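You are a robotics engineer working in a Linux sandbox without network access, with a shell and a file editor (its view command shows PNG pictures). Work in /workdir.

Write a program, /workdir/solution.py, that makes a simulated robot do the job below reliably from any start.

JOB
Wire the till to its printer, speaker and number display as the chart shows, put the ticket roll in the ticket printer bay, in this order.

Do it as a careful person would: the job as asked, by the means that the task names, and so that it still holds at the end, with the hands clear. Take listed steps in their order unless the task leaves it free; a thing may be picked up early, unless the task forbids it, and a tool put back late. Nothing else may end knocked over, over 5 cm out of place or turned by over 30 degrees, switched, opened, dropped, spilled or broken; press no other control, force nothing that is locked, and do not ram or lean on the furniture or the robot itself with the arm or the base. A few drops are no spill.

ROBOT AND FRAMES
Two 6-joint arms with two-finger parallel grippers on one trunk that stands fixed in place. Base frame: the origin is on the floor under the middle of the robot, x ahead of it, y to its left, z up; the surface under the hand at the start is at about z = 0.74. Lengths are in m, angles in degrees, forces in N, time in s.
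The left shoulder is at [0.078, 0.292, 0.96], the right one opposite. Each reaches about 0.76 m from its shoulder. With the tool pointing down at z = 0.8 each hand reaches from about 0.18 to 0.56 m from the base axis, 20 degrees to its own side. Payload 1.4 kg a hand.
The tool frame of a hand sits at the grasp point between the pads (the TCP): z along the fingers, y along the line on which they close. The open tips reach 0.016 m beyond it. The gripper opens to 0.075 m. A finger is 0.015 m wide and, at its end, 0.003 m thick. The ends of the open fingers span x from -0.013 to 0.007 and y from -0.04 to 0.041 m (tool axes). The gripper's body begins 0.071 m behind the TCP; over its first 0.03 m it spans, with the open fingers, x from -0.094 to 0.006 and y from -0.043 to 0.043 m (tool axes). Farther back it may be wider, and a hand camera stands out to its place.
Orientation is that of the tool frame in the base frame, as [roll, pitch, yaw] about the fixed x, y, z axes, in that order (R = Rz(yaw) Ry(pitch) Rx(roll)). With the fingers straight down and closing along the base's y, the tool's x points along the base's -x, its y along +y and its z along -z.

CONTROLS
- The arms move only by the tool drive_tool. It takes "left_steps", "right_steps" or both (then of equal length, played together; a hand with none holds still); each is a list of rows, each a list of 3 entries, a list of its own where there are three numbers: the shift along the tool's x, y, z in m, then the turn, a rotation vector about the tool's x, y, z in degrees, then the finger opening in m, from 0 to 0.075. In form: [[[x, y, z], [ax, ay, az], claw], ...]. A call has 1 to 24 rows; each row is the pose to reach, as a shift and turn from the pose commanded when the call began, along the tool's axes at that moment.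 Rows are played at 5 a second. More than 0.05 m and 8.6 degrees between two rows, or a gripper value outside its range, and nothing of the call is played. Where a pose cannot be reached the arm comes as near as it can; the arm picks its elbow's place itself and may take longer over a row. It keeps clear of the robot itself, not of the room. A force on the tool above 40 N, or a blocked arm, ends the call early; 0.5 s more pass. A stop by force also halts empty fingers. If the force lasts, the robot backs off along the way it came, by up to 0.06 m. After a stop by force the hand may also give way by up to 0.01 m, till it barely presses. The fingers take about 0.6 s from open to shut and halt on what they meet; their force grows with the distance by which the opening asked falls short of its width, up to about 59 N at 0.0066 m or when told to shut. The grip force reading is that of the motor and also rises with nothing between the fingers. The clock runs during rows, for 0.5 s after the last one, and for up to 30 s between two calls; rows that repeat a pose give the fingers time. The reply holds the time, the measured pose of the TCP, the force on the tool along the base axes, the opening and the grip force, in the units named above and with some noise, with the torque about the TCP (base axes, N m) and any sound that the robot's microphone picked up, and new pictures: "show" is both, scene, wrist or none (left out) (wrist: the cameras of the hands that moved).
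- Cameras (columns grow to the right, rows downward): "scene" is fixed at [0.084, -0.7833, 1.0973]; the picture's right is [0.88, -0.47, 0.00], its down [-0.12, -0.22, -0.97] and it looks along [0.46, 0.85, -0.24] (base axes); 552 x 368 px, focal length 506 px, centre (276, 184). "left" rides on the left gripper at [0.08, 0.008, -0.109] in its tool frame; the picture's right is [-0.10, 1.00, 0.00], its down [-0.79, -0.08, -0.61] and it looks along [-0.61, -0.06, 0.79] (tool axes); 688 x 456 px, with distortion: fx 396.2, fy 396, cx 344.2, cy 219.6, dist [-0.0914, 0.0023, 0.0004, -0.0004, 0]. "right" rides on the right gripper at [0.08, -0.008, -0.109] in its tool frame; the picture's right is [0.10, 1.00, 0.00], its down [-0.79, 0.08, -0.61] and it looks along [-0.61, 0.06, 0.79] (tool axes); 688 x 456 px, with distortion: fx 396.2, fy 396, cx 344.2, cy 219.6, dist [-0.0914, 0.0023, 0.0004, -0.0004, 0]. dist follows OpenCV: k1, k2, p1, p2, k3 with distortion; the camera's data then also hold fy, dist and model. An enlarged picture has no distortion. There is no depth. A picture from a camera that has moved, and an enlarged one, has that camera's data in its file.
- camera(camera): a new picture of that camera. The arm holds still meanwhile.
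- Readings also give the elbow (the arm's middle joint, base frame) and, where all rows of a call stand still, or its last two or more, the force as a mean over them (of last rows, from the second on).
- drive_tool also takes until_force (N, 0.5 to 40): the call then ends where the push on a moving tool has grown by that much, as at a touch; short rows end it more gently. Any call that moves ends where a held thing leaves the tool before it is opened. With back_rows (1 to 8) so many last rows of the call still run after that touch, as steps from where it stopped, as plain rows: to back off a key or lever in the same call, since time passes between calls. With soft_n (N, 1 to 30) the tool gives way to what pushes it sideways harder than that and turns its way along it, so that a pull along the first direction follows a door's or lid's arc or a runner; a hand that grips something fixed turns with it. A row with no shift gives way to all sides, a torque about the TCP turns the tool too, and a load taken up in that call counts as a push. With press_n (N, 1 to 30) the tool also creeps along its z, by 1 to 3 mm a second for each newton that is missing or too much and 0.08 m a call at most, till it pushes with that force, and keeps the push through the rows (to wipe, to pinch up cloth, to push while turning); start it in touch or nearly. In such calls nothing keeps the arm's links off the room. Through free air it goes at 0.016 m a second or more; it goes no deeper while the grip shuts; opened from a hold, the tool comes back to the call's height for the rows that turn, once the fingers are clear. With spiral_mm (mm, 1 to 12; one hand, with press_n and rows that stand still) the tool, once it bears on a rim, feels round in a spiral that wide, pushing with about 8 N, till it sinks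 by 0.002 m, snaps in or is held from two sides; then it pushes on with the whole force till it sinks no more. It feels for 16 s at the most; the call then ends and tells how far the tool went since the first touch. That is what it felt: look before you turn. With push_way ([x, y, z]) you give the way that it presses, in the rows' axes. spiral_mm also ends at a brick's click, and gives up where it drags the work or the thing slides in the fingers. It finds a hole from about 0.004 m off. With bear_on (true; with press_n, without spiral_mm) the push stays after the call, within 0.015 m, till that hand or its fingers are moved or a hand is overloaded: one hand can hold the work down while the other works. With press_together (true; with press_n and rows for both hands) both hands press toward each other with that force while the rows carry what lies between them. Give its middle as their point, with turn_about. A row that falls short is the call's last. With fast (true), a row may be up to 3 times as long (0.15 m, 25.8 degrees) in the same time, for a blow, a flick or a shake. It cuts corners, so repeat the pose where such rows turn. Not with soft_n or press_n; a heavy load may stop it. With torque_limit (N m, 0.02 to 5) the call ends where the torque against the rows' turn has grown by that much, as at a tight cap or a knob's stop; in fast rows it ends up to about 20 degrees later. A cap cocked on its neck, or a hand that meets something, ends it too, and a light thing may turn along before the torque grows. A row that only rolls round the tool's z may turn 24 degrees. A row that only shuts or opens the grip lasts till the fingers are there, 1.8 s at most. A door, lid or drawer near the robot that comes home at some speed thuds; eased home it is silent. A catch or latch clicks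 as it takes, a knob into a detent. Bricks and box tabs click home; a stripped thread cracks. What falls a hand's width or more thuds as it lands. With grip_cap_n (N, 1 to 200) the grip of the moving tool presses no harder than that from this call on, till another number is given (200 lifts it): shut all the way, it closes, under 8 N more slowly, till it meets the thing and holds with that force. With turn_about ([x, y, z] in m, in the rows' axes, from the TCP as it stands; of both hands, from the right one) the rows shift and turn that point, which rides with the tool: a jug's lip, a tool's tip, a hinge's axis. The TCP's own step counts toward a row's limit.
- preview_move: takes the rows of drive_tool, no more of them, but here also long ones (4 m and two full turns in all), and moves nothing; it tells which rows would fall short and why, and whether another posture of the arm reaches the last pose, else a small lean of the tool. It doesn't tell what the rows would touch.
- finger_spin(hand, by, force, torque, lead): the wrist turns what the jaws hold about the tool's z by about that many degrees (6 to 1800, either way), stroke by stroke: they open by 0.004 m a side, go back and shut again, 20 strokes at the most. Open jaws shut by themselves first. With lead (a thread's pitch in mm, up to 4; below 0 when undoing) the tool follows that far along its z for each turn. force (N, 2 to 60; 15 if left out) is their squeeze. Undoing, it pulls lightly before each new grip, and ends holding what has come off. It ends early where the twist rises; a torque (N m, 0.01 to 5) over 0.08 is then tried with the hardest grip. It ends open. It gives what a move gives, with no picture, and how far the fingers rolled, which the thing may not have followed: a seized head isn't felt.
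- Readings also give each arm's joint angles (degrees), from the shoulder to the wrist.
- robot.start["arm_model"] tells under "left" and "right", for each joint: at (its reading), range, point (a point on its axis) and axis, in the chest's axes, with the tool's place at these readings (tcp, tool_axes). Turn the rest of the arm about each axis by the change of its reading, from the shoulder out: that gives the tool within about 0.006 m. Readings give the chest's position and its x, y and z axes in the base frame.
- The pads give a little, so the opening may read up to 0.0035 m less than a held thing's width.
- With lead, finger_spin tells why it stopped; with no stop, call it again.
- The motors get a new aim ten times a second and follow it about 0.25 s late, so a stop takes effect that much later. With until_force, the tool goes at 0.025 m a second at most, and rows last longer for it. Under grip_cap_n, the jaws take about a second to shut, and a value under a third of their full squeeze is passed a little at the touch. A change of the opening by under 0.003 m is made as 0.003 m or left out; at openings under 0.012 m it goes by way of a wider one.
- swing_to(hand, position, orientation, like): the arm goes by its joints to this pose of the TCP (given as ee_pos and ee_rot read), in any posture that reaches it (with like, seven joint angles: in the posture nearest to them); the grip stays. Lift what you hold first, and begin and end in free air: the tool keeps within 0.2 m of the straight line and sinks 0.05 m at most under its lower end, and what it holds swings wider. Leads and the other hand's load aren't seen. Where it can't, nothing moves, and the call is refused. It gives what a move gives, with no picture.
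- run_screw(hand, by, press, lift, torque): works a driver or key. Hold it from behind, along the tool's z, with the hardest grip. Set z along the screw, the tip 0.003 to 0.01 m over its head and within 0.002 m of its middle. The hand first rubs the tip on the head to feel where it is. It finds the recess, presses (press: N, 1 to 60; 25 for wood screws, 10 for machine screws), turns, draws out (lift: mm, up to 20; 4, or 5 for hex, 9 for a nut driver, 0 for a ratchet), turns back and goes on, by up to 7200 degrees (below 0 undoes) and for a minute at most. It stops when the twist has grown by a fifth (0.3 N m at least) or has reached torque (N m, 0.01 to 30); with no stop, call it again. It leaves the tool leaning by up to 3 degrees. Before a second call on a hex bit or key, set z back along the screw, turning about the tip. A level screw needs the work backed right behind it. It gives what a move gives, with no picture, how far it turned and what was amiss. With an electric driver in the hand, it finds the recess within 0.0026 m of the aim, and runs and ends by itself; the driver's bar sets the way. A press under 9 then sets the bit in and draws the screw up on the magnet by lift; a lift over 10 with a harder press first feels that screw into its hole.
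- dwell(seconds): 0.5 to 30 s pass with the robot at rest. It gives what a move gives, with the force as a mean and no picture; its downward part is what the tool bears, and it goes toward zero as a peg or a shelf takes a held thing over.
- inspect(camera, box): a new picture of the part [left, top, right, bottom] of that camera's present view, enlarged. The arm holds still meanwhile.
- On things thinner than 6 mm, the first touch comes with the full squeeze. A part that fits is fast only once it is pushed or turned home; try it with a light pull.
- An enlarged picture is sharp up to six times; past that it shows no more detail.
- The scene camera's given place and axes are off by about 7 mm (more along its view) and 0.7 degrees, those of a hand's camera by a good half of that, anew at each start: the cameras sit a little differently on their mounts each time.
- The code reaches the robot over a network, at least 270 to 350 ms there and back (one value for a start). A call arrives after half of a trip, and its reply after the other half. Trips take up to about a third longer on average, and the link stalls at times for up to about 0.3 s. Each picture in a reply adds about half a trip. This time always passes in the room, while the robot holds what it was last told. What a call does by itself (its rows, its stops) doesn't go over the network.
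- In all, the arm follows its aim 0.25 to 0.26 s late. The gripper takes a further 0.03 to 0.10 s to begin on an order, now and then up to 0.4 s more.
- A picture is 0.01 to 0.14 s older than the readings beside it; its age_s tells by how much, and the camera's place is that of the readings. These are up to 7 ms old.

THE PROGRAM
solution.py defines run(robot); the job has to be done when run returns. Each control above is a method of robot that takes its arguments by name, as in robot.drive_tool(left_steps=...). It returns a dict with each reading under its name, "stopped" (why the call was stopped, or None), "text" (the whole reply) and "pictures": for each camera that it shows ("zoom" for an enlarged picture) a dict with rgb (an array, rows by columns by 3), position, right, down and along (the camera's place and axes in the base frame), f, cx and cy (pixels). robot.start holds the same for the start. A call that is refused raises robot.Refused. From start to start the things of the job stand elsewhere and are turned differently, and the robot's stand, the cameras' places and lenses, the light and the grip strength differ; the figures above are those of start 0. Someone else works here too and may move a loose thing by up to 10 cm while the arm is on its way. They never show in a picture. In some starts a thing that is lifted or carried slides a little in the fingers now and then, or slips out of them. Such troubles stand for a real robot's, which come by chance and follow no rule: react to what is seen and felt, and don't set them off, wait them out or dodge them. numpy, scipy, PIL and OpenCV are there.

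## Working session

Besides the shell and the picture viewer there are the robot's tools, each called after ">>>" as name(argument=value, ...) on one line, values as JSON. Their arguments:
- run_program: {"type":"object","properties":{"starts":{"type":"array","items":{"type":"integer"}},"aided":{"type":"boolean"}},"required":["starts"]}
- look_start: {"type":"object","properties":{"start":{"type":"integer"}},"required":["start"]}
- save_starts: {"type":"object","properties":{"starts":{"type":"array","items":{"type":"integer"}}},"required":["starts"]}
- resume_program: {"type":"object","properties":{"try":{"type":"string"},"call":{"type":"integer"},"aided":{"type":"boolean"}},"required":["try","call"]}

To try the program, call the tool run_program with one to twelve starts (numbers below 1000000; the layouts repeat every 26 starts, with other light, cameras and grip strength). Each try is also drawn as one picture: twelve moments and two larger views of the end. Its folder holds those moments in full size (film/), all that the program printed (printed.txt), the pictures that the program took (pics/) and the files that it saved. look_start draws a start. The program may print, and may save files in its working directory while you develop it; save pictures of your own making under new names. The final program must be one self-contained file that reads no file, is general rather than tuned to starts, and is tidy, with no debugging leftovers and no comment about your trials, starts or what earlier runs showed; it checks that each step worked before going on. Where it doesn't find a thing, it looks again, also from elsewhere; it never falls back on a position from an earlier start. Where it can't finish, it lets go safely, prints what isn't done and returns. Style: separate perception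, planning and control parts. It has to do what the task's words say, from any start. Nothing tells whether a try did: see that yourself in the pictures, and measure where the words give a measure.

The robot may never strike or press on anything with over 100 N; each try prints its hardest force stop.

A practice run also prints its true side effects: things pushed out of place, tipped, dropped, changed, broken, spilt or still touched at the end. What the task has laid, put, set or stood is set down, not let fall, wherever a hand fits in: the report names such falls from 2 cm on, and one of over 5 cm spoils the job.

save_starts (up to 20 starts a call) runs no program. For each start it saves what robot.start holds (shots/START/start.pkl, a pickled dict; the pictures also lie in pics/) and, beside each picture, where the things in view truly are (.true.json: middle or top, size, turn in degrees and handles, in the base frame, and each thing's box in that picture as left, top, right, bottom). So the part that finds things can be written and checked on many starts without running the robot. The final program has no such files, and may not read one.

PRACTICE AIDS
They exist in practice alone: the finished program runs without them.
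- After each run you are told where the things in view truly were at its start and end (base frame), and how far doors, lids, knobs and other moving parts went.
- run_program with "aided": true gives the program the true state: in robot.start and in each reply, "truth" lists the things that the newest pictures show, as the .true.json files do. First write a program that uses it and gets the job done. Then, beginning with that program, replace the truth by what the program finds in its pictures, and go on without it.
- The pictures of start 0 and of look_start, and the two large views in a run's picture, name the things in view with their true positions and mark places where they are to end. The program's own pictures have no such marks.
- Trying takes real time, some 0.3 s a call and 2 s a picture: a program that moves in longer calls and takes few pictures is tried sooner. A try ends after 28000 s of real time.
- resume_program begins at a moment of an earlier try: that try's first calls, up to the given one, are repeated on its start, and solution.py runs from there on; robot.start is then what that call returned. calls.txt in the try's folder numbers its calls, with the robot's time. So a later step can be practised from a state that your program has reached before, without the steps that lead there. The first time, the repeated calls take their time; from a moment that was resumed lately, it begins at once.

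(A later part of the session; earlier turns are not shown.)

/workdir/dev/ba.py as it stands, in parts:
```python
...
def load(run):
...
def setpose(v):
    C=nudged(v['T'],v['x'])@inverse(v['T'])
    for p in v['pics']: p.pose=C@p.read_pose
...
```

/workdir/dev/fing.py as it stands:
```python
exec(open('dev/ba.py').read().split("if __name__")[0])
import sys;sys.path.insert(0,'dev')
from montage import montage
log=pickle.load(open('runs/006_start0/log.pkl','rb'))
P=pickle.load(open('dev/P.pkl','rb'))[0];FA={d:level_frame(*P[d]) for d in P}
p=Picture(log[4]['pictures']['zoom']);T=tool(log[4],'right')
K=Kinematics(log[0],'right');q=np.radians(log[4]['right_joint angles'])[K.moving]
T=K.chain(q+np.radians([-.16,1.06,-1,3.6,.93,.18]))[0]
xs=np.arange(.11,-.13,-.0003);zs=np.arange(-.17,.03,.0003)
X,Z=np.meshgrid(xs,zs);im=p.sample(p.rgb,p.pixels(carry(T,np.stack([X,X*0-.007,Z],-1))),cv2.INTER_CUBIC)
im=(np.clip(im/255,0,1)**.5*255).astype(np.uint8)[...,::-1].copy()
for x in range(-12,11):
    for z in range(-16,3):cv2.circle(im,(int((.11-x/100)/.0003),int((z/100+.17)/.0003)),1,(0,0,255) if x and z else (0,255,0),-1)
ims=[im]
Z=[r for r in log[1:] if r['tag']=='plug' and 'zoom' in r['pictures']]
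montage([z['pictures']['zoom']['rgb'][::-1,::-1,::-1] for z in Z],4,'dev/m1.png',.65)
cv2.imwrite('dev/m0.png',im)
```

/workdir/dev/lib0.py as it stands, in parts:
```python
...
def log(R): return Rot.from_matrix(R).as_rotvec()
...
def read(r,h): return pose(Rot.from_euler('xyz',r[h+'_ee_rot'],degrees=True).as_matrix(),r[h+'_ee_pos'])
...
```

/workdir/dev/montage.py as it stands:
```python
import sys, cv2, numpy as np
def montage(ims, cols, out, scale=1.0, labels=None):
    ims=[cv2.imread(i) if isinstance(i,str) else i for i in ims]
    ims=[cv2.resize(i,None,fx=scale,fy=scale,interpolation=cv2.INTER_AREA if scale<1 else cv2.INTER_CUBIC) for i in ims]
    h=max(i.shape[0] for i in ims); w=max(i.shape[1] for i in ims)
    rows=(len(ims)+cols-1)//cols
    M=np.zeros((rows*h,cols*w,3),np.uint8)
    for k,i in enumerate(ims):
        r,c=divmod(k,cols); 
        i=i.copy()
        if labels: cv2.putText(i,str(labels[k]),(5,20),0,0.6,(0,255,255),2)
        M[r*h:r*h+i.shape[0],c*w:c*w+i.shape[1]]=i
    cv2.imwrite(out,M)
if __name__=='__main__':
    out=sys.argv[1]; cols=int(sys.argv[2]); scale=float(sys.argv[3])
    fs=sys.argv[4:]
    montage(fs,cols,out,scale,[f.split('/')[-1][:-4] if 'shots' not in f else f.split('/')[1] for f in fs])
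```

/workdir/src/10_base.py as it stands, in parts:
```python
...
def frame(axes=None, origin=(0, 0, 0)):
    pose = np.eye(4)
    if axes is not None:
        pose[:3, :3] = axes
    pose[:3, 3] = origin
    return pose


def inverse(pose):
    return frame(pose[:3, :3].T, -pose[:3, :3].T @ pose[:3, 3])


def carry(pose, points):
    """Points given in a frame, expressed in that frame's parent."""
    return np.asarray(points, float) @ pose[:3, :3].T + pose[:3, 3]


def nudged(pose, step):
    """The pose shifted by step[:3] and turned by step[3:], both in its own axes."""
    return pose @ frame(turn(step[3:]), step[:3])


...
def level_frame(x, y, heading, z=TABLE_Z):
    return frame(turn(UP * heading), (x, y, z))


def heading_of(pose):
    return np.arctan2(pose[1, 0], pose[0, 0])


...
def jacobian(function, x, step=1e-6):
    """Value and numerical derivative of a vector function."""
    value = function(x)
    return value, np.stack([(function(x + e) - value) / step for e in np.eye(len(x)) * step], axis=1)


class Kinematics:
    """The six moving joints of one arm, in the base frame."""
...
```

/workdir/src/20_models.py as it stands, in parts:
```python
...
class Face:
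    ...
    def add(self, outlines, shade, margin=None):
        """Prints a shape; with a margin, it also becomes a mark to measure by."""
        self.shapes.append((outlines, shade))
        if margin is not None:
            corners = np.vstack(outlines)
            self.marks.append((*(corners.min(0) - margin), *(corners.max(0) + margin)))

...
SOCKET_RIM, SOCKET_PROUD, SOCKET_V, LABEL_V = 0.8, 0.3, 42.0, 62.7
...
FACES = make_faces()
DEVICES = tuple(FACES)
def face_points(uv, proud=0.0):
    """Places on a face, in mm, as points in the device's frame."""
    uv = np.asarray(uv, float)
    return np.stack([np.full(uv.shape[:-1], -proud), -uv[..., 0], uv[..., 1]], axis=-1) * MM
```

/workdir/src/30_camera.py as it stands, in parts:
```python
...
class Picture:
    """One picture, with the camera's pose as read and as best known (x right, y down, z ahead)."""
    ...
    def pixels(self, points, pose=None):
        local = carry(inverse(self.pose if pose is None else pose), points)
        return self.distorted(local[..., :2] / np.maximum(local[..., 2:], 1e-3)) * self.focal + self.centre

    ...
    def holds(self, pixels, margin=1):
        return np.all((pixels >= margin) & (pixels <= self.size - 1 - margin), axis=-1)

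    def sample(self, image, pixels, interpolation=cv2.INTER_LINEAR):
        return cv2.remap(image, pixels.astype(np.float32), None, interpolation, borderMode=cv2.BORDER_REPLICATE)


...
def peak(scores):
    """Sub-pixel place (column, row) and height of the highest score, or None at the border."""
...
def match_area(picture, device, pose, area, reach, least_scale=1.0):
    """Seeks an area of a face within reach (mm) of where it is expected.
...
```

View /workdir/dev/m0.png

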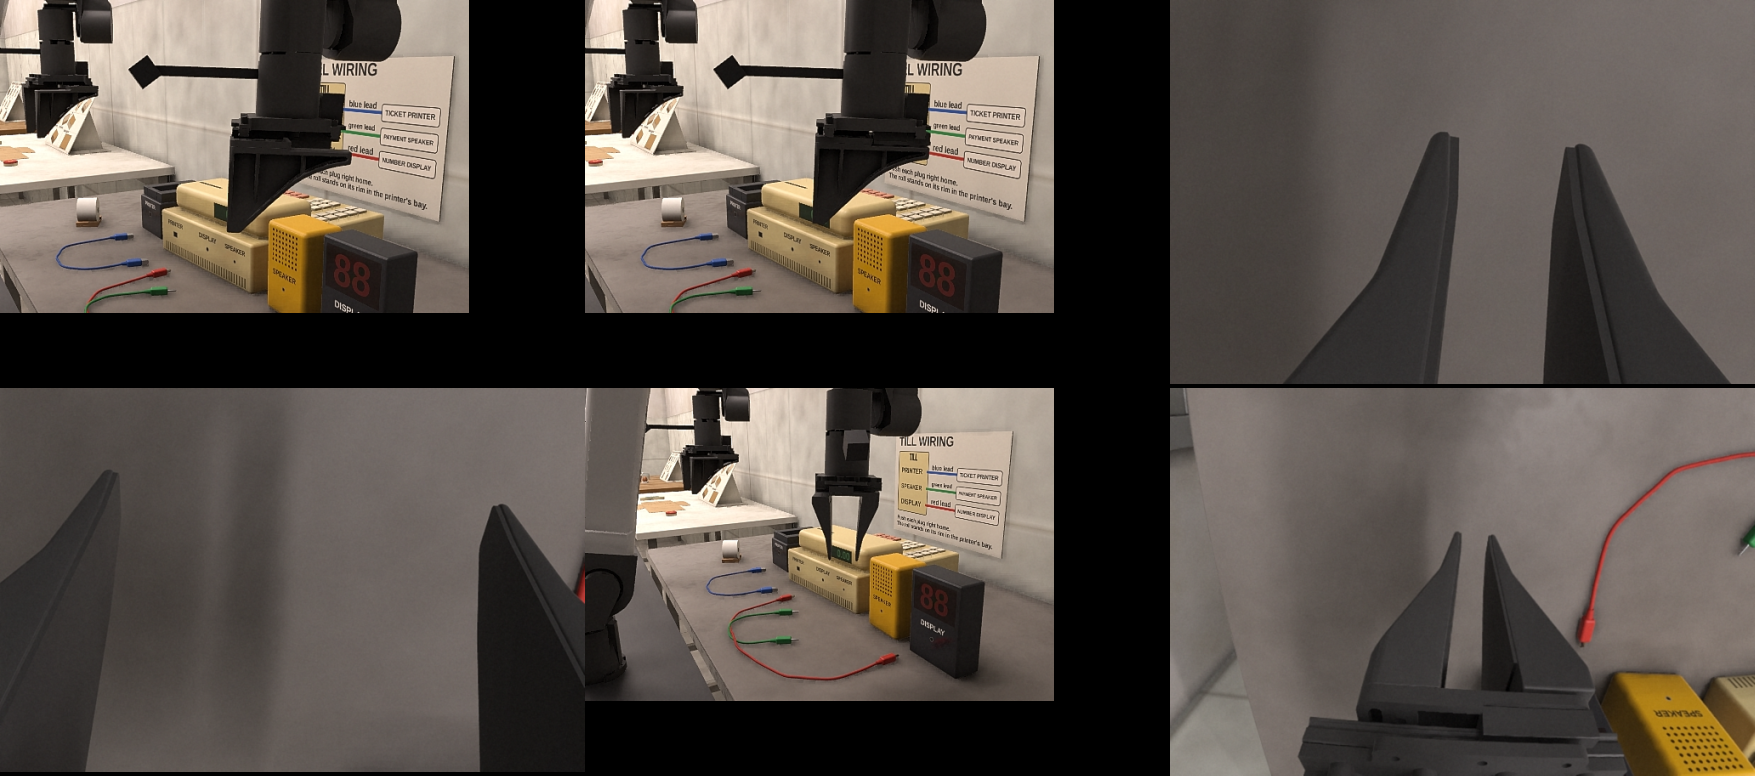

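View /workdir/dev/m1.png

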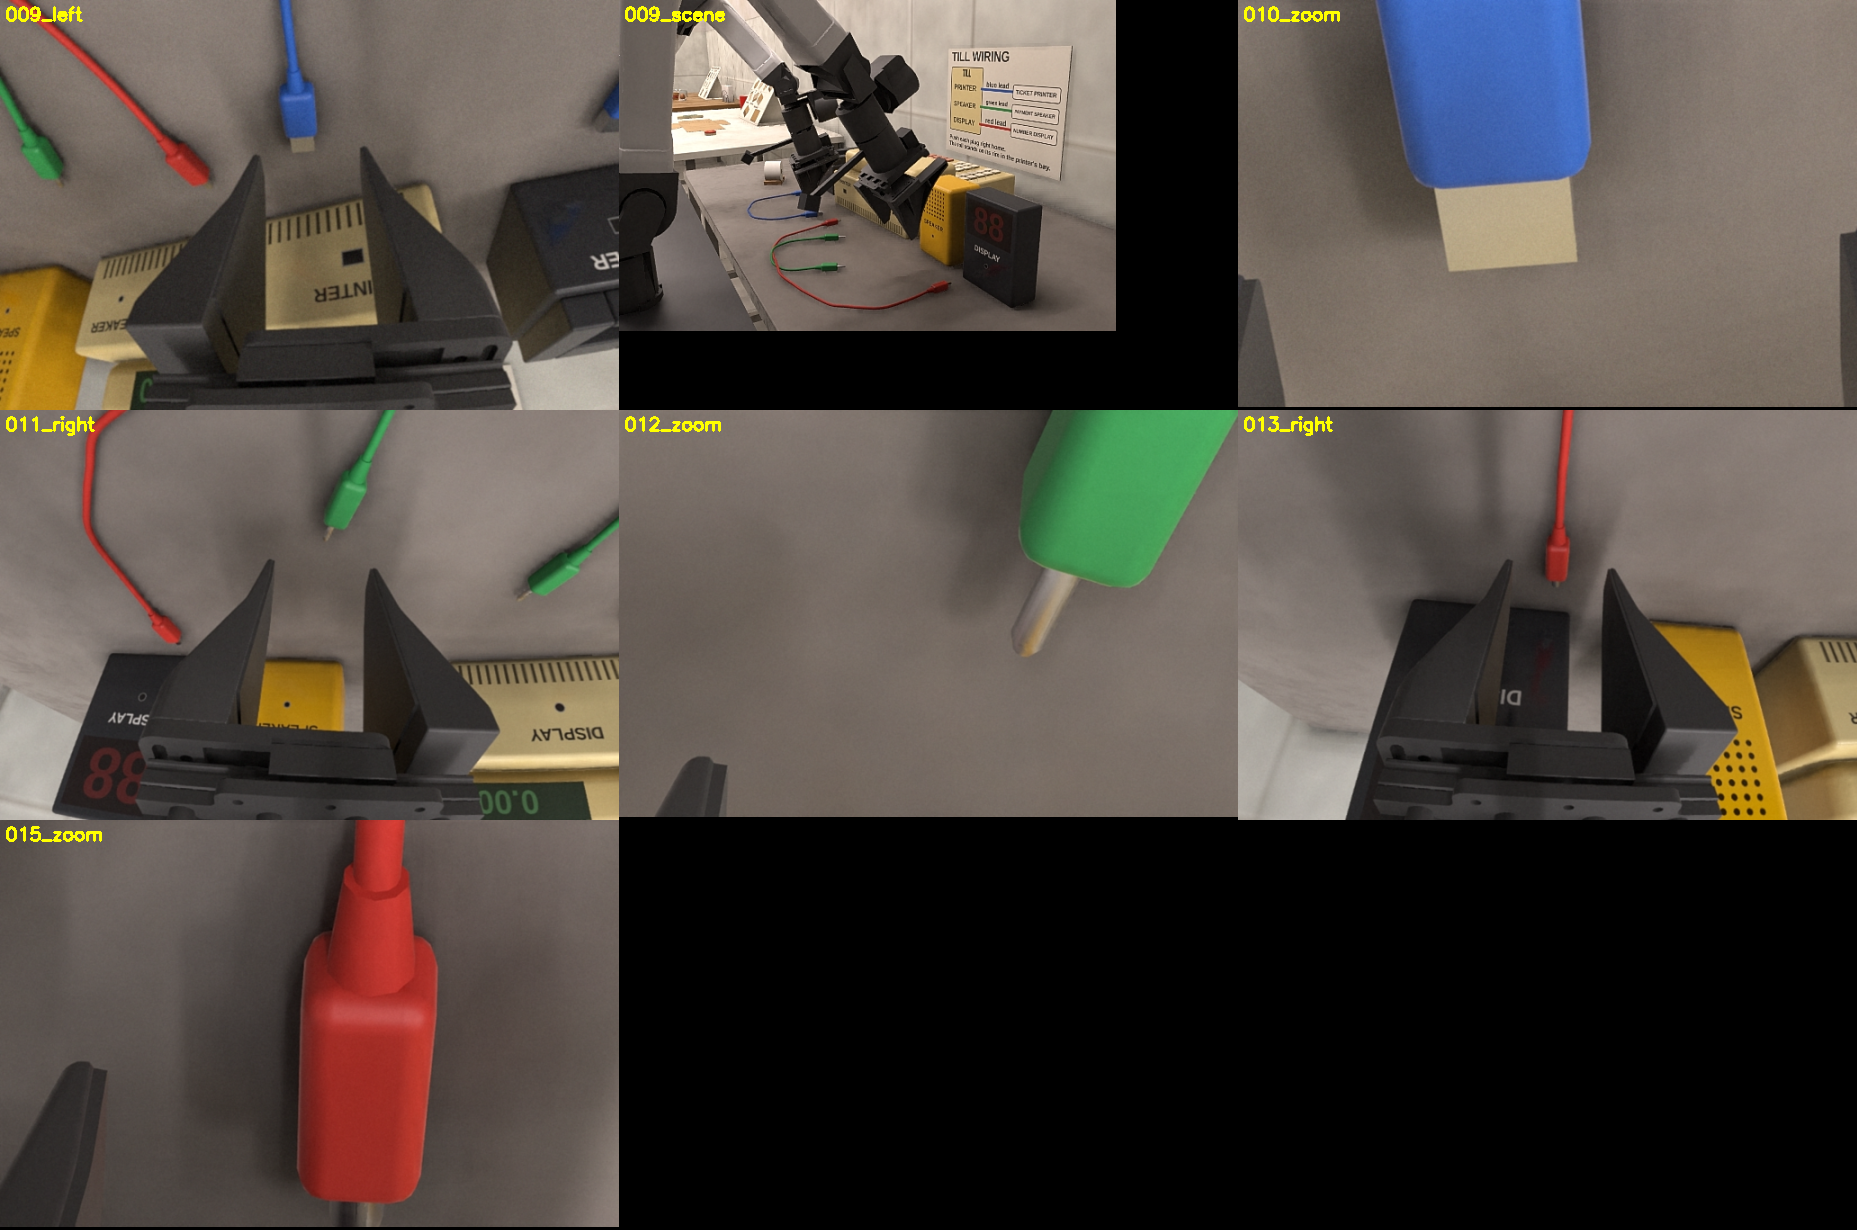

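```bash
cd /workdir; sed -i "s/tool(log\[4\],'right')/tool(log[3],'right')/; s/log\[4\]\['right_joint/log[3]['right_joint/" dev/fing.py; python3 dev/fing.py && python3 -c "
import cv2,numpy as np
a=cv2.imread('dev/m0.png');b=cv2.imread('dev/m1.png');b=cv2.resize(b,None,fx=.85,fy=.85,interpolation=cv2.INTER_AREA)
cv2.imwrite('dev/m1.png',b)" && echo ok
```

```text
ok
```

View /workdir/dev/m0.png

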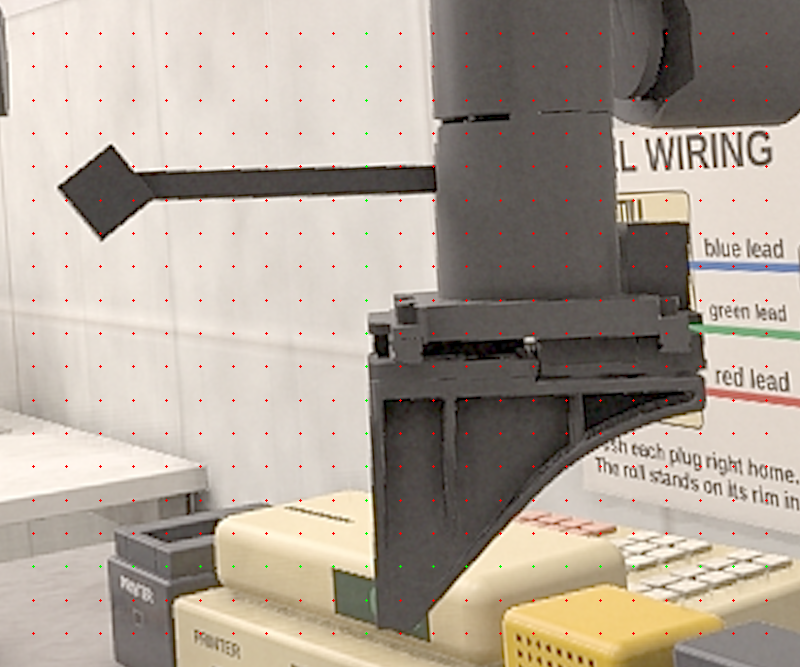

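View /workdir/dev/m1.png

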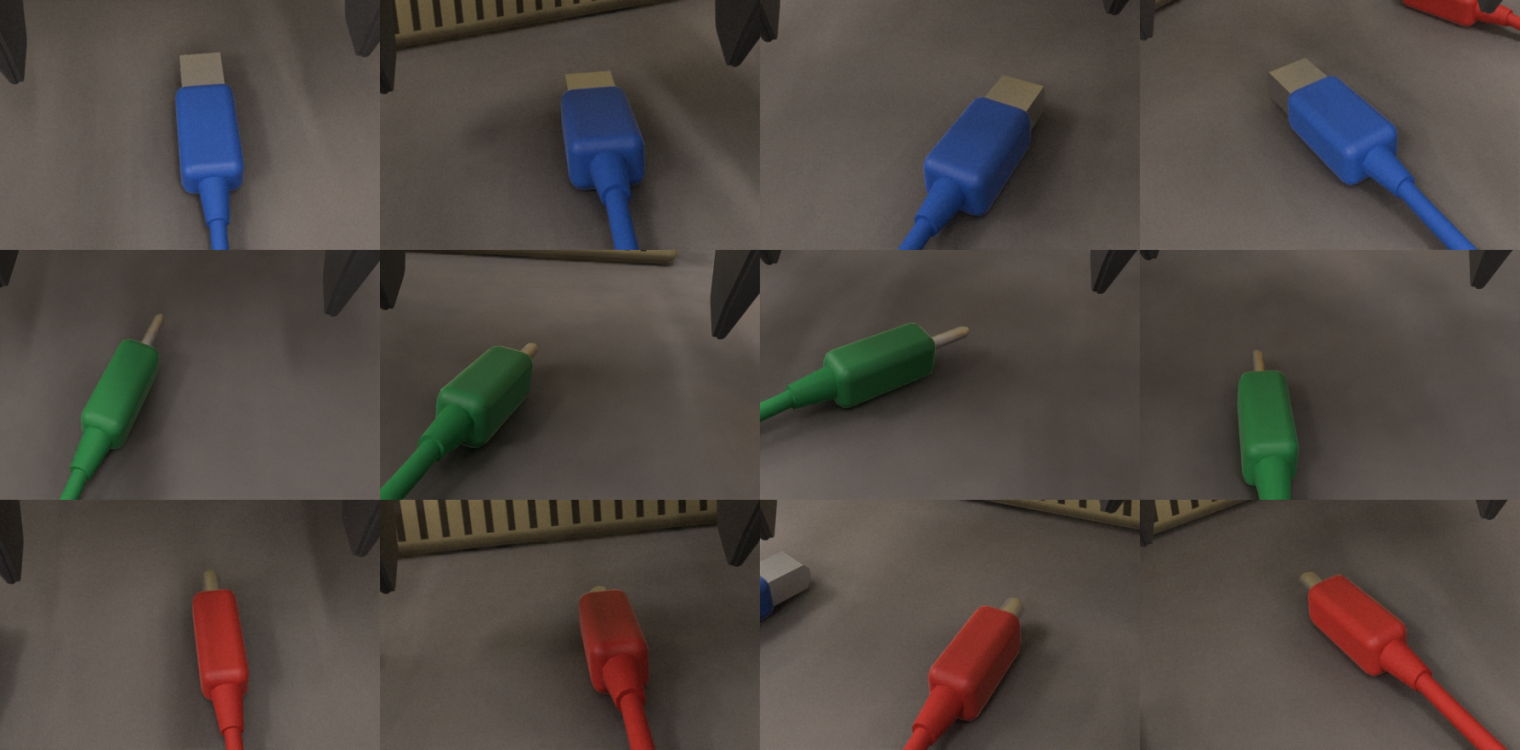

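```bash
cd /workdir
cat >> src/20_models.py <<'E'


# Boxes (near x, far x, right y, left y, bottom z, top z) in each device's frame.
SOLIDS = {
    "till": [(0, 0.32, -0.145, 0.145, 0, 0.078), (0.012, 0.135, -0.125, 0.125, 0.078, 0.135),
             (0.16, 0.30, -0.13, 0.13, 0.078, 0.09)],
    "printer": [(0, 0.115, -0.0525, 0.0525, 0, 0.10)],
    "speaker": [(0, 0.07, -0.0425, 0.0425, 0, 0.13)],
    "display": [(0, 0.04, -0.0525, 0.0525, 0, 0.15)],
}
E
cat > dev/wire.py <<'E'
exec(open('dev/ba.py').read().split("if __name__")[0])
import sys;sys.path.insert(0,'dev')
from montage import montage
V=load('runs/005_start0')
for v,x in zip(V,pickle.load(open('dev/x0.pkl','rb'))): v['x']=x;setpose(v)
P=pickle.load(open('dev/P.pkl','rb'))[0];FA={d:level_frame(*P[d]) for d in P}
def draw(p,FA,k=1):
    im=cv2.resize((np.clip(p.rgb/255,0,1)**.7*255).astype(np.uint8)[...,::-1],None,fx=k,fy=k,interpolation=cv2.INTER_CUBIC)
    for d in FA:
        for b in SOLIDS[d]+([(.018,.082,-.025,.025,.08,.10)] if d=='printer' else []):
            C=np.array(list(itertools.product(b[:2],b[2:4],b[4:])))
            for i in range(8):
                for j in (1,2,4):
                    if not i&j:
                        L=carry(FA[d],np.linspace(C[i],C[i|j],20))
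                        if (carry(inverse(p.pose),L)[:,2]>.05).all():cv2.polylines(im,[np.round(((p.pixels(L)+.5)*k-.5)*16).astype(np.int32)],False,(255,0,255),1,cv2.LINE_AA,4)
    return im
ims=[draw(V[i]['pics'][j],FA)[::-1,::-1] for i,j in((16,0),(22,0),(31,0),(31,1))]
p=Picture(pickle.load(open('shots/26/start.pkl','rb'))['pictures']['scene']);ims.append(draw(p,FA,2.4)[200:656,430:1118])
p=Picture(pickle.load(open('shots/0/start.pkl','rb'))['pictures']['scene']);ims.append(draw(p,FA,2.2)[320:776,450:1138])
montage(ims,3,'dev/m0.png',.85)
E
python3 dev/wire.py && echo ok
```

```text
ok
```

View /workdir/dev/m0.png

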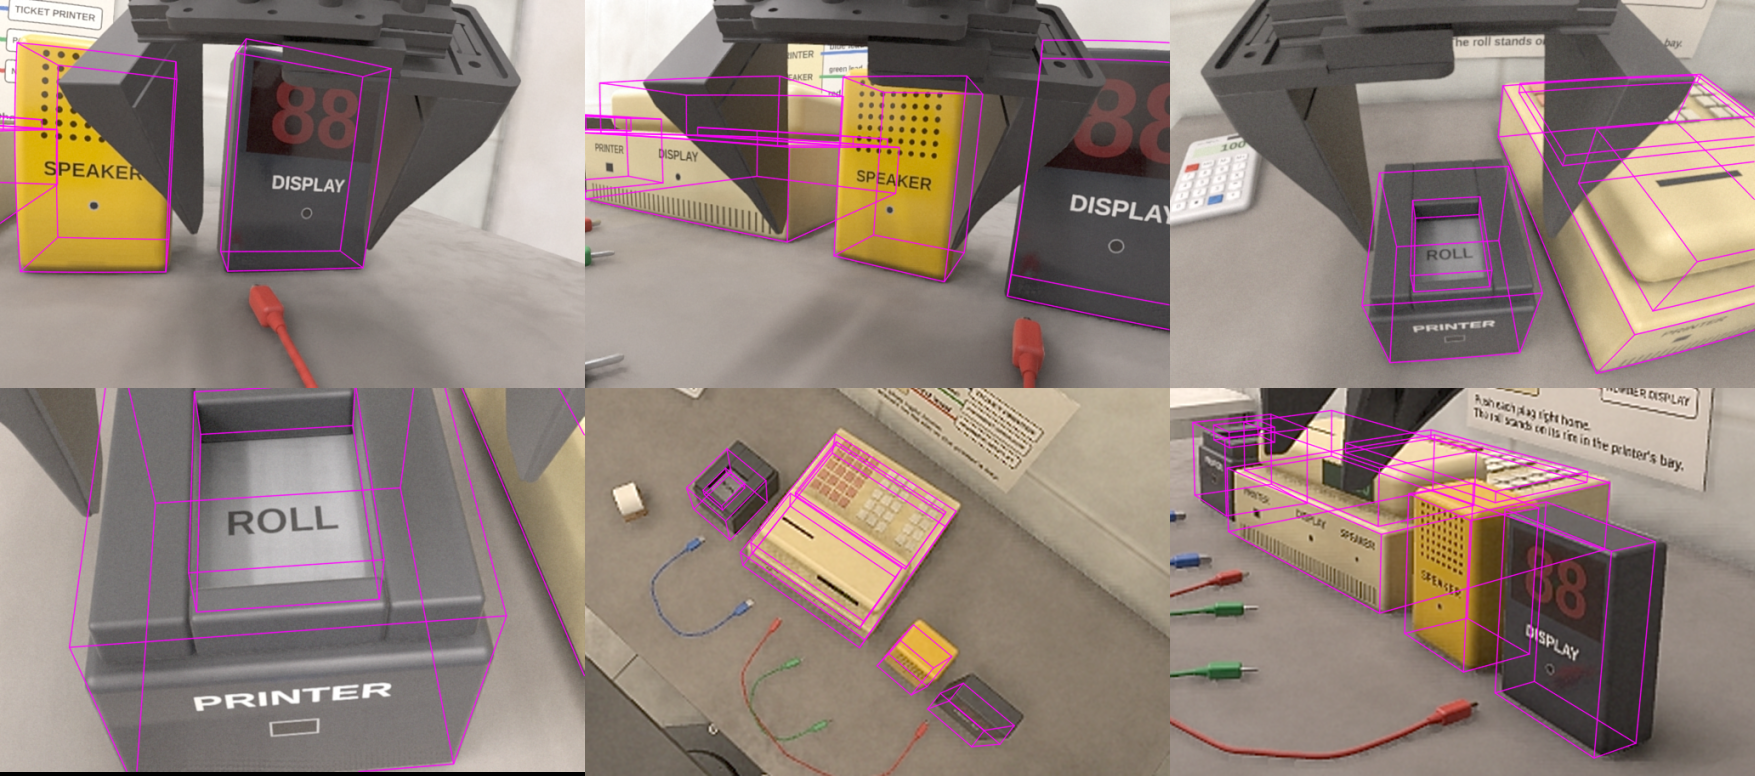

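```bash
cd /workdir; python3 - <<'E'
s=open('src/20_models.py').read()
a=s.index('# Boxes (near x')
s=s[:a]+'''# Boxes (near x, far x, right y, left y, bottom z, top z) in each device's frame.
SOLIDS = {
    "till": [(0, 0.32, -0.145, 0.145, 0, 0.08), (0.014, 0.14, -0.125, 0.125, 0.08, 0.135),
             (0.16, 0.30, -0.13, 0.13, 0.08, 0.092)],
    "printer": [(0, 0.115, -0.0525, 0.0525, 0, 0.102)],
    "speaker": [(0, 0.07, -0.0425, 0.0425, 0, 0.136)],
    "display": [(0, 0.04, -0.0525, 0.0525, 0, 0.146)],
}
# How far to the left of the till each device roughly stands; this only guides the search for it.
ROW = {"till": 0.0, "printer": 0.255, "speaker": -0.235, "display": -0.37}

OPEN = 0.075
CAMERA_AT = np.array([0.08, 0.0, -0.109])
# Sections through the end of a finger: z, front x, back x, thickness.
FINGER_END = ((0.016, -0.004, 0.005, 0.0028), (0.004, -0.0145, 0.0052, 0.0052), (-0.006, -0.023, 0.0055, 0.007))


def finger_end(side, opening):
    """Corners of the end of the finger on the +y (side 1) or -y (side -1) side, in the tool frame."""
    return np.array([(x, side * (opening / 2 + y), z) for z, front, back, thickness in FINGER_END
                     for x in (front, back) for y in (0, thickness)])


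def box_corners(box):
    return np.array(list(itertools.product(box[:2], box[2:4], box[4:])), float)
'''
open('src/20_models.py','w').write(s)
E
cat > src/40_world.py <<'E'


def match_fingertip(picture, tool, side, opening, reach):
    """Seeks a finger's end against a lighter ground; gives its tip in the tool frame and its pixel."""
    corners = finger_end(side, opening)
    outline = picture.pixels(carry(tool, corners))
    tip = corners[:4].mean(axis=0)
    expected = picture.pixels(carry(tool, tip))
    scale = picture.focal[0] * MM / np.linalg.norm(tip - CAMERA_AT)
    low, size = np.round(expected - np.array([8, 4]) * scale), np.round(np.array([16, 13]) * scale).astype(int)
    model = np.ones(size[::-1] * 4, np.float32)
    hull = cv2.convexHull(np.round((((outline - low) + 0.5) * 4 - 0.5) * 16).astype(np.int32))
    cv2.fillConvexPoly(model, hull, 0.0, shift=4)
    model = cv2.GaussianBlur(cv2.resize(model, tuple(size.tolist()), interpolation=cv2.INTER_AREA), (0, 0), 0.7)
    pad = int(reach * scale)
    grid = np.stack(np.meshgrid(*[np.arange(-pad, n + pad) for n in size]), axis=-1) + low
    found = peak(cv2.matchTemplate(picture.sample(picture.rgb.max(axis=2), grid), model, cv2.TM_CCOEFF_NORMED))
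    if found is None or found[1] < 0.88:
        return None
    return tip, expected + found[0] - pad


def yellowness(picture):
    rgb = cv2.GaussianBlur(picture.rgb, (0, 0), 1.5) + 1
    cast = np.median(rgb / rgb.mean(axis=2, keepdims=True), axis=(0, 1))
    rgb = rgb / cast
    brightness = rgb.max(axis=2)
    return (rgb[..., :2].min(axis=2) - rgb[..., 2]) / (brightness + 10), brightness / np.median(brightness)


def find_row(pictures):
    """Rough pose of the row of devices: where the cream, yellow and black boxes fit the colours best."""
    maps = []
    for picture in pictures:
        yellow, bright = yellowness(picture)
        cream, gold, dark = (yellow > 0.13) & (yellow < 0.47), yellow >= 0.47, (bright < 0.62) & (yellow < 0.13)
        grey = ~(cream | gold | dark)
        black = 0.5 * dark - 0.7 * grey
        looks = {"till": 1.0 * cream - grey, "speaker": 2.0 * gold - grey, "printer": black, "display": black}
        maps.append({d: cv2.GaussianBlur(m.astype(np.float32), (0, 0), 3) for d, m in looks.items()})
    inner = {}
    for device, boxes in SOLIDS.items():
        box = np.add(boxes[0], np.tile([0.012, -0.012], 3))
        counts = (4, 4, 2) if device == "till" else (2, 2, 3)
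        lines = [np.linspace(box[2 * i], box[2 * i + 1], n) for i, n in enumerate(counts)]
        inner[device] = np.array(list(itertools.product(*lines))) + (0, ROW[device], 0)

    def best(xs, ys, headings):
        places = np.array([(x, y, 0) for x in xs for y in ys])
        results = []
        for heading in headings:
            score = np.zeros(len(places))
            for (picture, looks), device in itertools.product(zip(pictures, maps), DEVICES):
                points = places[:, None] + carry(level_frame(0, 0, heading), inner[device])
                pixels = picture.pixels(points)
                seen = picture.holds(pixels) & ((points - picture.pose[:3, 3]) @ picture.pose[:3, 2] > 0.05)
                score += (picture.sample(looks[device], pixels) * seen).sum(axis=1)
            results.append((score.max(), *places[score.argmax(), :2], heading))
        return max(results)

    _, x, y, heading = best(np.arange(0.2, 0.8, 0.025), np.arange(-0.6, 0.6, 0.025), np.arange(-72, 73, 8) * DEG)
    near = np.linspace(-1, 1, 9)
    score, x, y, heading = best(x + 0.03 * near, y + 0.03 * near, heading + 10 * DEG * near)
    return level_frame(x, y, heading), score


class World:
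    """Estimate of where the devices stand and of how each hand and its camera differ from their readings.

    An iterated Kalman filter. For each arm it holds steady joint offsets, the joints' play, which
    changes as the arm moves, and the error of the camera's mount.
    """
    OFFSET_SPREAD = np.array([1.2, 1.5, 1.5, 3.5, 1.5, 1.5]) * DEG
    PLAY_SPREAD = np.array([0.28, 0.15, 0.15, 0.25, 0.25, 0.35]) * DEG
    MOUNT_SPREAD = np.array([7 * MM, 5 * MM, 8 * MM, 0.5 * DEG, 0.5 * DEG, 0.5 * DEG])
    DEVICE_SPREAD = np.array([0.03, 0.04, 8 * DEG])

    def __init__(self, kinematics):
        self.kinematics = kinematics
        spreads = {device: self.DEVICE_SPREAD for device in DEVICES}
        for hand in HANDS:
            spreads.update({(hand, "offset"): self.OFFSET_SPREAD, (hand, "play"): self.PLAY_SPREAD,
                            (hand, "mount"): self.MOUNT_SPREAD})
        ends = np.cumsum([len(s) for s in spreads.values()])
        self.part = {name: np.arange(end - len(s), end) for (name, s), end in zip(spreads.items(), ends)}
        self.state = np.zeros(ends[-1])
        self.covariance = np.diag(np.concatenate(list(spreads.values())) ** 2)
        self.readings = {}
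        self.found = set()
        self.fingers_seen = set()

    def place_row(self, row):
        for device in DEVICES:
            self.state[self.part[device]] = (*carry(row, (0, ROW[device], 0))[:2], heading_of(row))
            self.lose(device)

    def lose(self, device):
        self.blend(device, 0.0, self.DEVICE_SPREAD)
        self.found.discard(device)

    def blend(self, name, keep, spread):
        """Keeps a share of what is known about a part of the state and adds fresh uncertainty."""
        part, keep = self.part[name], np.broadcast_to(keep, len(spread))
        self.covariance[part] *= keep[:, None]
        self.covariance[:, part] *= keep
        self.covariance[part, part] += np.square(spread)

    def note_reading(self, hand, tool, joints):
        if hand in self.readings:
            keep = np.exp(-np.abs(joints - self.readings[hand][1]) / (0.5 * DEG))
            self.state[self.part[hand, "play"]] *= keep
            self.blend((hand, "play"), keep, self.PLAY_SPREAD * np.sqrt(1 - keep ** 2))
        self.readings[hand] = tool, joints

    def device(self, name, state=None):
        return level_frame(*(self.state if state is None else state)[self.part[name]])

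    def socket(self, device, name):
        """Frame at the mouth of a socket, x pointing into it."""
        area = FACES[device].sockets[name]
        return self.device(device) @ frame(None, face_points(np.add(area[:2], area[2:]) / 2, SOCKET_PROUD))

    def joint_errors(self, hand, state=None):
        state = self.state if state is None else state
        return state[self.part[hand, "offset"]] + state[self.part[hand, "play"]]

    def tool(self, hand, state=None):
        """Where the hand truly is."""
        read, joints = self.readings[hand]
        chain = self.kinematics[hand].chain
        return read @ inverse(chain(joints)[0]) @ chain(joints + self.joint_errors(hand, state))[0]

    def camera(self, hand, picture, state=None):
        state = self.state if state is None else state
        pivot = frame(None, CAMERA_AT)
        mount = nudged(pivot, state[self.part[hand, "mount"]]) @ inverse(pivot)
        return self.tool(hand, state) @ mount @ inverse(self.readings[hand][0]) @ picture.read_pose

    def solve(self, hand, picture, sightings, noise, start):
        """The state and covariance that best explain sightings (owner, point, pixel), and who agrees."""
        owners = np.array([s[0] for s in sightings])
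        points, pixels = (np.array([s[i] for s in sightings]) for i in (1, 2))
        noise = np.where(owners == "tool", 2 * noise, noise)[:, None]
        active = np.concatenate([self.part[hand, kind] for kind in ("offset", "play", "mount")]
                                + [self.part[d] for d in DEVICES if d in owners])
        state = start.copy()

        def misfit(values):
            trial = state.copy()
            trial[active] = values
            placed = np.empty_like(points)
            for owner in set(owners):
                pose = self.tool(hand, trial) if owner == "tool" else self.device(owner, trial)
                placed[owners == owner] = carry(pose, points[owners == owner])
            return ((picture.pixels(placed, self.camera(hand, picture, trial)) - pixels) / noise).ravel()

        prior = np.linalg.inv(self.covariance)
        for tolerance in (100, 30, 10, 4, 2.5, 2.5):
            error, slope = jacobian(misfit, state[active])
            distance = np.linalg.norm(error.reshape(-1, 2), axis=1)
            weight = np.repeat(1 / (1 + (distance / tolerance) ** 2) ** 2, 2)
            information, pull = prior.copy(), prior @ (state - self.state)
            information[np.ix_(active, active)] += slope.T @ (slope * weight[:, None])
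            pull[active] += slope.T @ (weight * error)
            state -= np.linalg.solve(information, pull)
        return state, np.linalg.inv(information), distance < 4

    def search(self, picture, device):
        """Sightings of a device's labels, sought widely and at several distances."""
        best = []
        for depth, twist in itertools.product(np.arange(-0.06, 0.061, 0.02), (-8 * DEG, 0, 8 * DEG)):
            pose = nudged(self.device(device), (depth, 0, 0, 0, 0, twist))
            found = [match_area(picture, device, pose, area, 60, 0.6) for area in FACES[device].landmarks]
            found = [f for f in found if f and f[2] > 0.62]
            best = max(best, found, key=lambda group: sum(f[2] - 0.5 for f in group))
        return [(device, *f[:2]) for f in best]

    def sightings(self, picture, state, kind, reach, least_score, devices):
        found = []
        for device in devices:
            for area in getattr(FACES[device], kind):
                match = match_area(picture, device, self.device(device, state), area, reach,
                                   0.6 if kind == "landmarks" else 1.2)
                if match and match[2] > least_score:
                    found.append((device, *match[:2]))
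        return found

    def observe(self, hand, picture, opening, seek=()):
        """Takes in a picture of a hand's camera and sets its pose. Gives the marks that it confirmed."""
        self.blend("till", 1.0, np.array([0.3 * MM, 0.3 * MM, 0.05 * DEG]))
        state = self.state
        picture.pose = self.camera(hand, picture)
        noise = 0.25 if picture.lens.any() else 0.4
        tips = []
        if opening > OPEN - 0.5 * MM and picture.lens.any():
            reach = 3 if hand in self.fingers_seen else 16
            tips = [match_fingertip(picture, self.tool(hand), side, OPEN, reach) for side in (-1, 1)]
            tips = [("tool", *tip) for tip in tips] if all(tips) else []
        rough = self.sightings(picture, state, "landmarks", 14, 0.65, self.found)
        for device in set(seek) - self.found:
            rough += self.search(picture, device)
        devices = self.found | {s[0] for s in rough}
        if rough:
            state = self.solve(hand, picture, tips + rough, 1.5 * picture.focal[0] / 400, state)[0]
        for reach, least_score, slack in ((3.4, 0.78, 3), (1.6, 0.8, 1)):
            picture.pose = self.camera(hand, picture, state)
            seen = self.sightings(picture, state, "marks", reach, least_score, devices)
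            seen = tips + [s for s in seen if s[0] in self.found or sum(o[0] == s[0] for o in seen) >= 5]
            if not seen:
                picture.pose = self.camera(hand, picture)
                return []
            state, covariance, agree = self.solve(hand, picture, seen, noise * slack, state)
        self.state, self.covariance = state, (covariance + covariance.T) / 2
        picture.pose = self.camera(hand, picture)
        seen = [s for s, ok in zip(seen, agree) if ok]
        if sum(s[0] == "tool" for s in seen) == 2:
            self.fingers_seen.add(hand)
        self.found |= {d for d in DEVICES if sum(s[0] == d for s in seen) >= 5}
        return [s for s in seen if s[0] != "tool"]
E
cat > dev/src.py <<'E'
import os
os.environ['OMP_NUM_THREADS']='1';os.environ['OPENBLAS_NUM_THREADS']='1'
import glob,sys,pickle,time,json
sys.path.insert(0,'/workdir/dev')
from montage import montage
for _f in sorted(glob.glob('/workdir/src/*.py')): exec(compile(open(_f).read(),_f,'exec'))
np.set_printoptions(suppress=True,linewidth=200,precision=2)
U=np.array([MM]*3+[DEG]*3)
def rtool(r,h): return frame(Rotation.from_euler('xyz',r[h+'_ee_rot'],degrees=True).as_matrix(),r[h+'_ee_pos'])
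def truths(s):
    L={}
    for ss in (s%26,s%26+26):
      if ss<40:
       for c in ['scene','left','right']:
        for t in json.load(open(f'/workdir/shots/{ss}/pics/000_{c}.true.json'))['things']: L[(t['name'],str(t.get('centre')))]=t
    return list(L.values())
E
cat > dev/t_row.py <<'E'
exec(open('dev/src.py').read())
M=[]
for s in range(40):
    st=pickle.load(open(f'shots/{s}/start.pkl','rb'));t=time.time()
    pics={k:Picture(p) for k,p in st['pictures'].items()}
    row,score=find_row(list(pics.values()))
    bay=[t for t in truths(s) if 'bay' in t['name']][0]
    T=level_frame(*bay['top'][:2],(bay['yaw']+90)*DEG)@frame(None,(-.05,-.255,0))
    g=gap(T,row)/U;out=f"{s}: {g[[0,1,5]].round()} sc{score:.0f} {time.time()-t:.1f}s"
    K={h:Kinematics(st,h) for h in HANDS};W=World(K);W.place_row(row)
    for h in HANDS:
        W.note_reading(h,rtool(st,h),np.radians(st[h+'_joint angles'])[K[h].moving])
        W.observe(h,pics[h],st[h+'_width'])
        if h in W.fingers_seen: m=W.state[W.part[h,'mount']][:3]/MM;M.append((h=='left',*m));out+=f' {h[0]}{m.round(1)}'
    print(out,end=' | ' if s%2==0 else '\n')
M=np.array(M)
for k in (0,1):print(k,len(M[M[:,0]==k]),M[M[:,0]==k].mean(0),M[M[:,0]==k].std(0))
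print(np.cov(M[:,1:].T))
E
python3 dev/t_row.py
```

```text
0: [13. -5. -2.] sc79 0.9s l[-2.9 -0.8  2. ] r[ 1.1 -5.7 -2.6] | 1: [-31.  13.   2.] sc84 0.8s l[-2.1  0.4  2.8] r[-6.  -1.8  2.9]
2: [ 8. -5.  0.] sc91 0.9s r[3.  2.4 1. ] | 3: [16. 13.  0.] sc113 0.8s l[-2.6 -4.6  1.6]
4: [23.  5. -2.] sc92 0.8s l[ 5.5 -0.8 -4.6] | 5: [ 16. -12.  -2.] sc109 0.9s l[-3.3 -2.2  7.1] r[ 3.7  3.  -1.4]
6: [-16.   0.  -2.] sc46 0.8s l[-5.5  0.9  7.9] r[-0.7  0.6 -1. ] | 7: [16.  3. -2.] sc97 0.8s l[-0.4 -0.2  7.5]
8: [-14.   3.   5.] sc80 0.8s l[-3.  -2.7  1.2] r[-0.3  3.9  0.5] | 9: [-9. -5. -2.] sc90 0.9s r[12.2  4.3 -4.3]
10: [13.  3. -2.] sc93 0.8s l[ 1.6 -0.6  1.3] | 11: [-9. -2.  2.] sc72 0.8s l[-5.2  2.6 -1.5] r[-6.7 -3.   7.3]
12: [41. 20. -6.] sc84 0.8s | 13: [-2. 13.  0.] sc95 0.8s
14: [ -9. -12.   2.] sc92 0.8s l[-4.4  0.1 -0. ] r[-4.9 -1.4  6.8] | 15: [33.  5. -6.] sc87 0.8s l[ 4.6 -0.7 -1.4]
16: [  8. -20.  -3.] sc102 0.9s l[ 0.8  2.9 -0.9] | 17: [21.  3. -5.] sc78 0.9s
18: [ 9. -5.  0.] sc93 0.9s l[ 0.4  3.1 -2.3] r[-2.7  3.   4.6] | 19: [-16.   5.   2.] sc73 0.9s l[-3.7 -0.7  3.9] r[-0.9  1.6  3.7]
20: [23.  3. -2.] sc109 0.9s l[-6.   1.7  4.1] r[ 1.8 -0.1  1. ] | 21: [ -2. -22.  -2.] sc64 0.8s r[-3.2 -2.9 -5.1]
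22: [22.  7. -3.] sc95 0.9s l[-4.3 -2.9  0.7] | 23: [ -9. -30.  -2.] sc77 0.9s l[-0.3 -3.   0.3] r[ 2.2  0.6 -3.5]
24: [ 1. -5.  0.] sc101 0.9s l[-2.1  0.3 -3.9] r[ 1.3 -2.5  0.3] | 25: [-17.  10.   0.] sc101 0.9s r[-1.7  2.1  1.5]
26: [16.  3.  2.] sc72 0.9s l[0.  1.1 1.7] r[-6.   3.2  7.9] | 27: [-16.  -5.   2.] sc78 0.8s l[-2.2 -2.6 -1. ]
28: [ 8.  3. -2.] sc101 0.8s r[ 3.4 -3.7 -4.1] | 29: [ 6. 10. -2.] sc124 0.9s l[-9.2  1.7  4.9]
30: [18.  5. -3.] sc66 0.9s | 31: [16.  3. -2.] sc91 0.8s r[-1.6 -3.1  1.7]
32: [-2.  3.  0.] sc82 0.8s l[-0.3  0.4  7.7] r[1.1 0.9 2.4] | 33: [13.  3. -5.] sc91 0.8s l[-3.3 -2.5  4.7]
34: [9. 3. 0.] sc95 0.8s r[-1.4  2.7  0.7] | 35: [-9. -5. -2.] sc86 0.9s r[-6.5  4.6  5.7]
36: [  8. -15.   0.] sc86 0.8s l[ 2.9  3.3 -6.8] | 37: [-6. 20.  2.] sc72 0.8s l[ 0.1 -1.1  5.9] r[0.4 2.1 1.3]
38: [31. 20. -5.] sc91 0.8s l[-2.4  0.9 -4.8] r[-2.5  1.   0.6] | 39: [-2. 13.  0.] sc79 0.8s r[-3.5 -2.  -3.8]
0 25 [ 0.   -0.73  0.39  0.96] [0.   4.04 2.8  3.62]
1 27 [ 1.   -1.76 -0.21  1.41] [0.   3.19 2.03 3.96]
[[13.65  1.18 -7.56]
 [ 1.18  6.11  0.15]
 [-7.56  0.15 14.78]]
```

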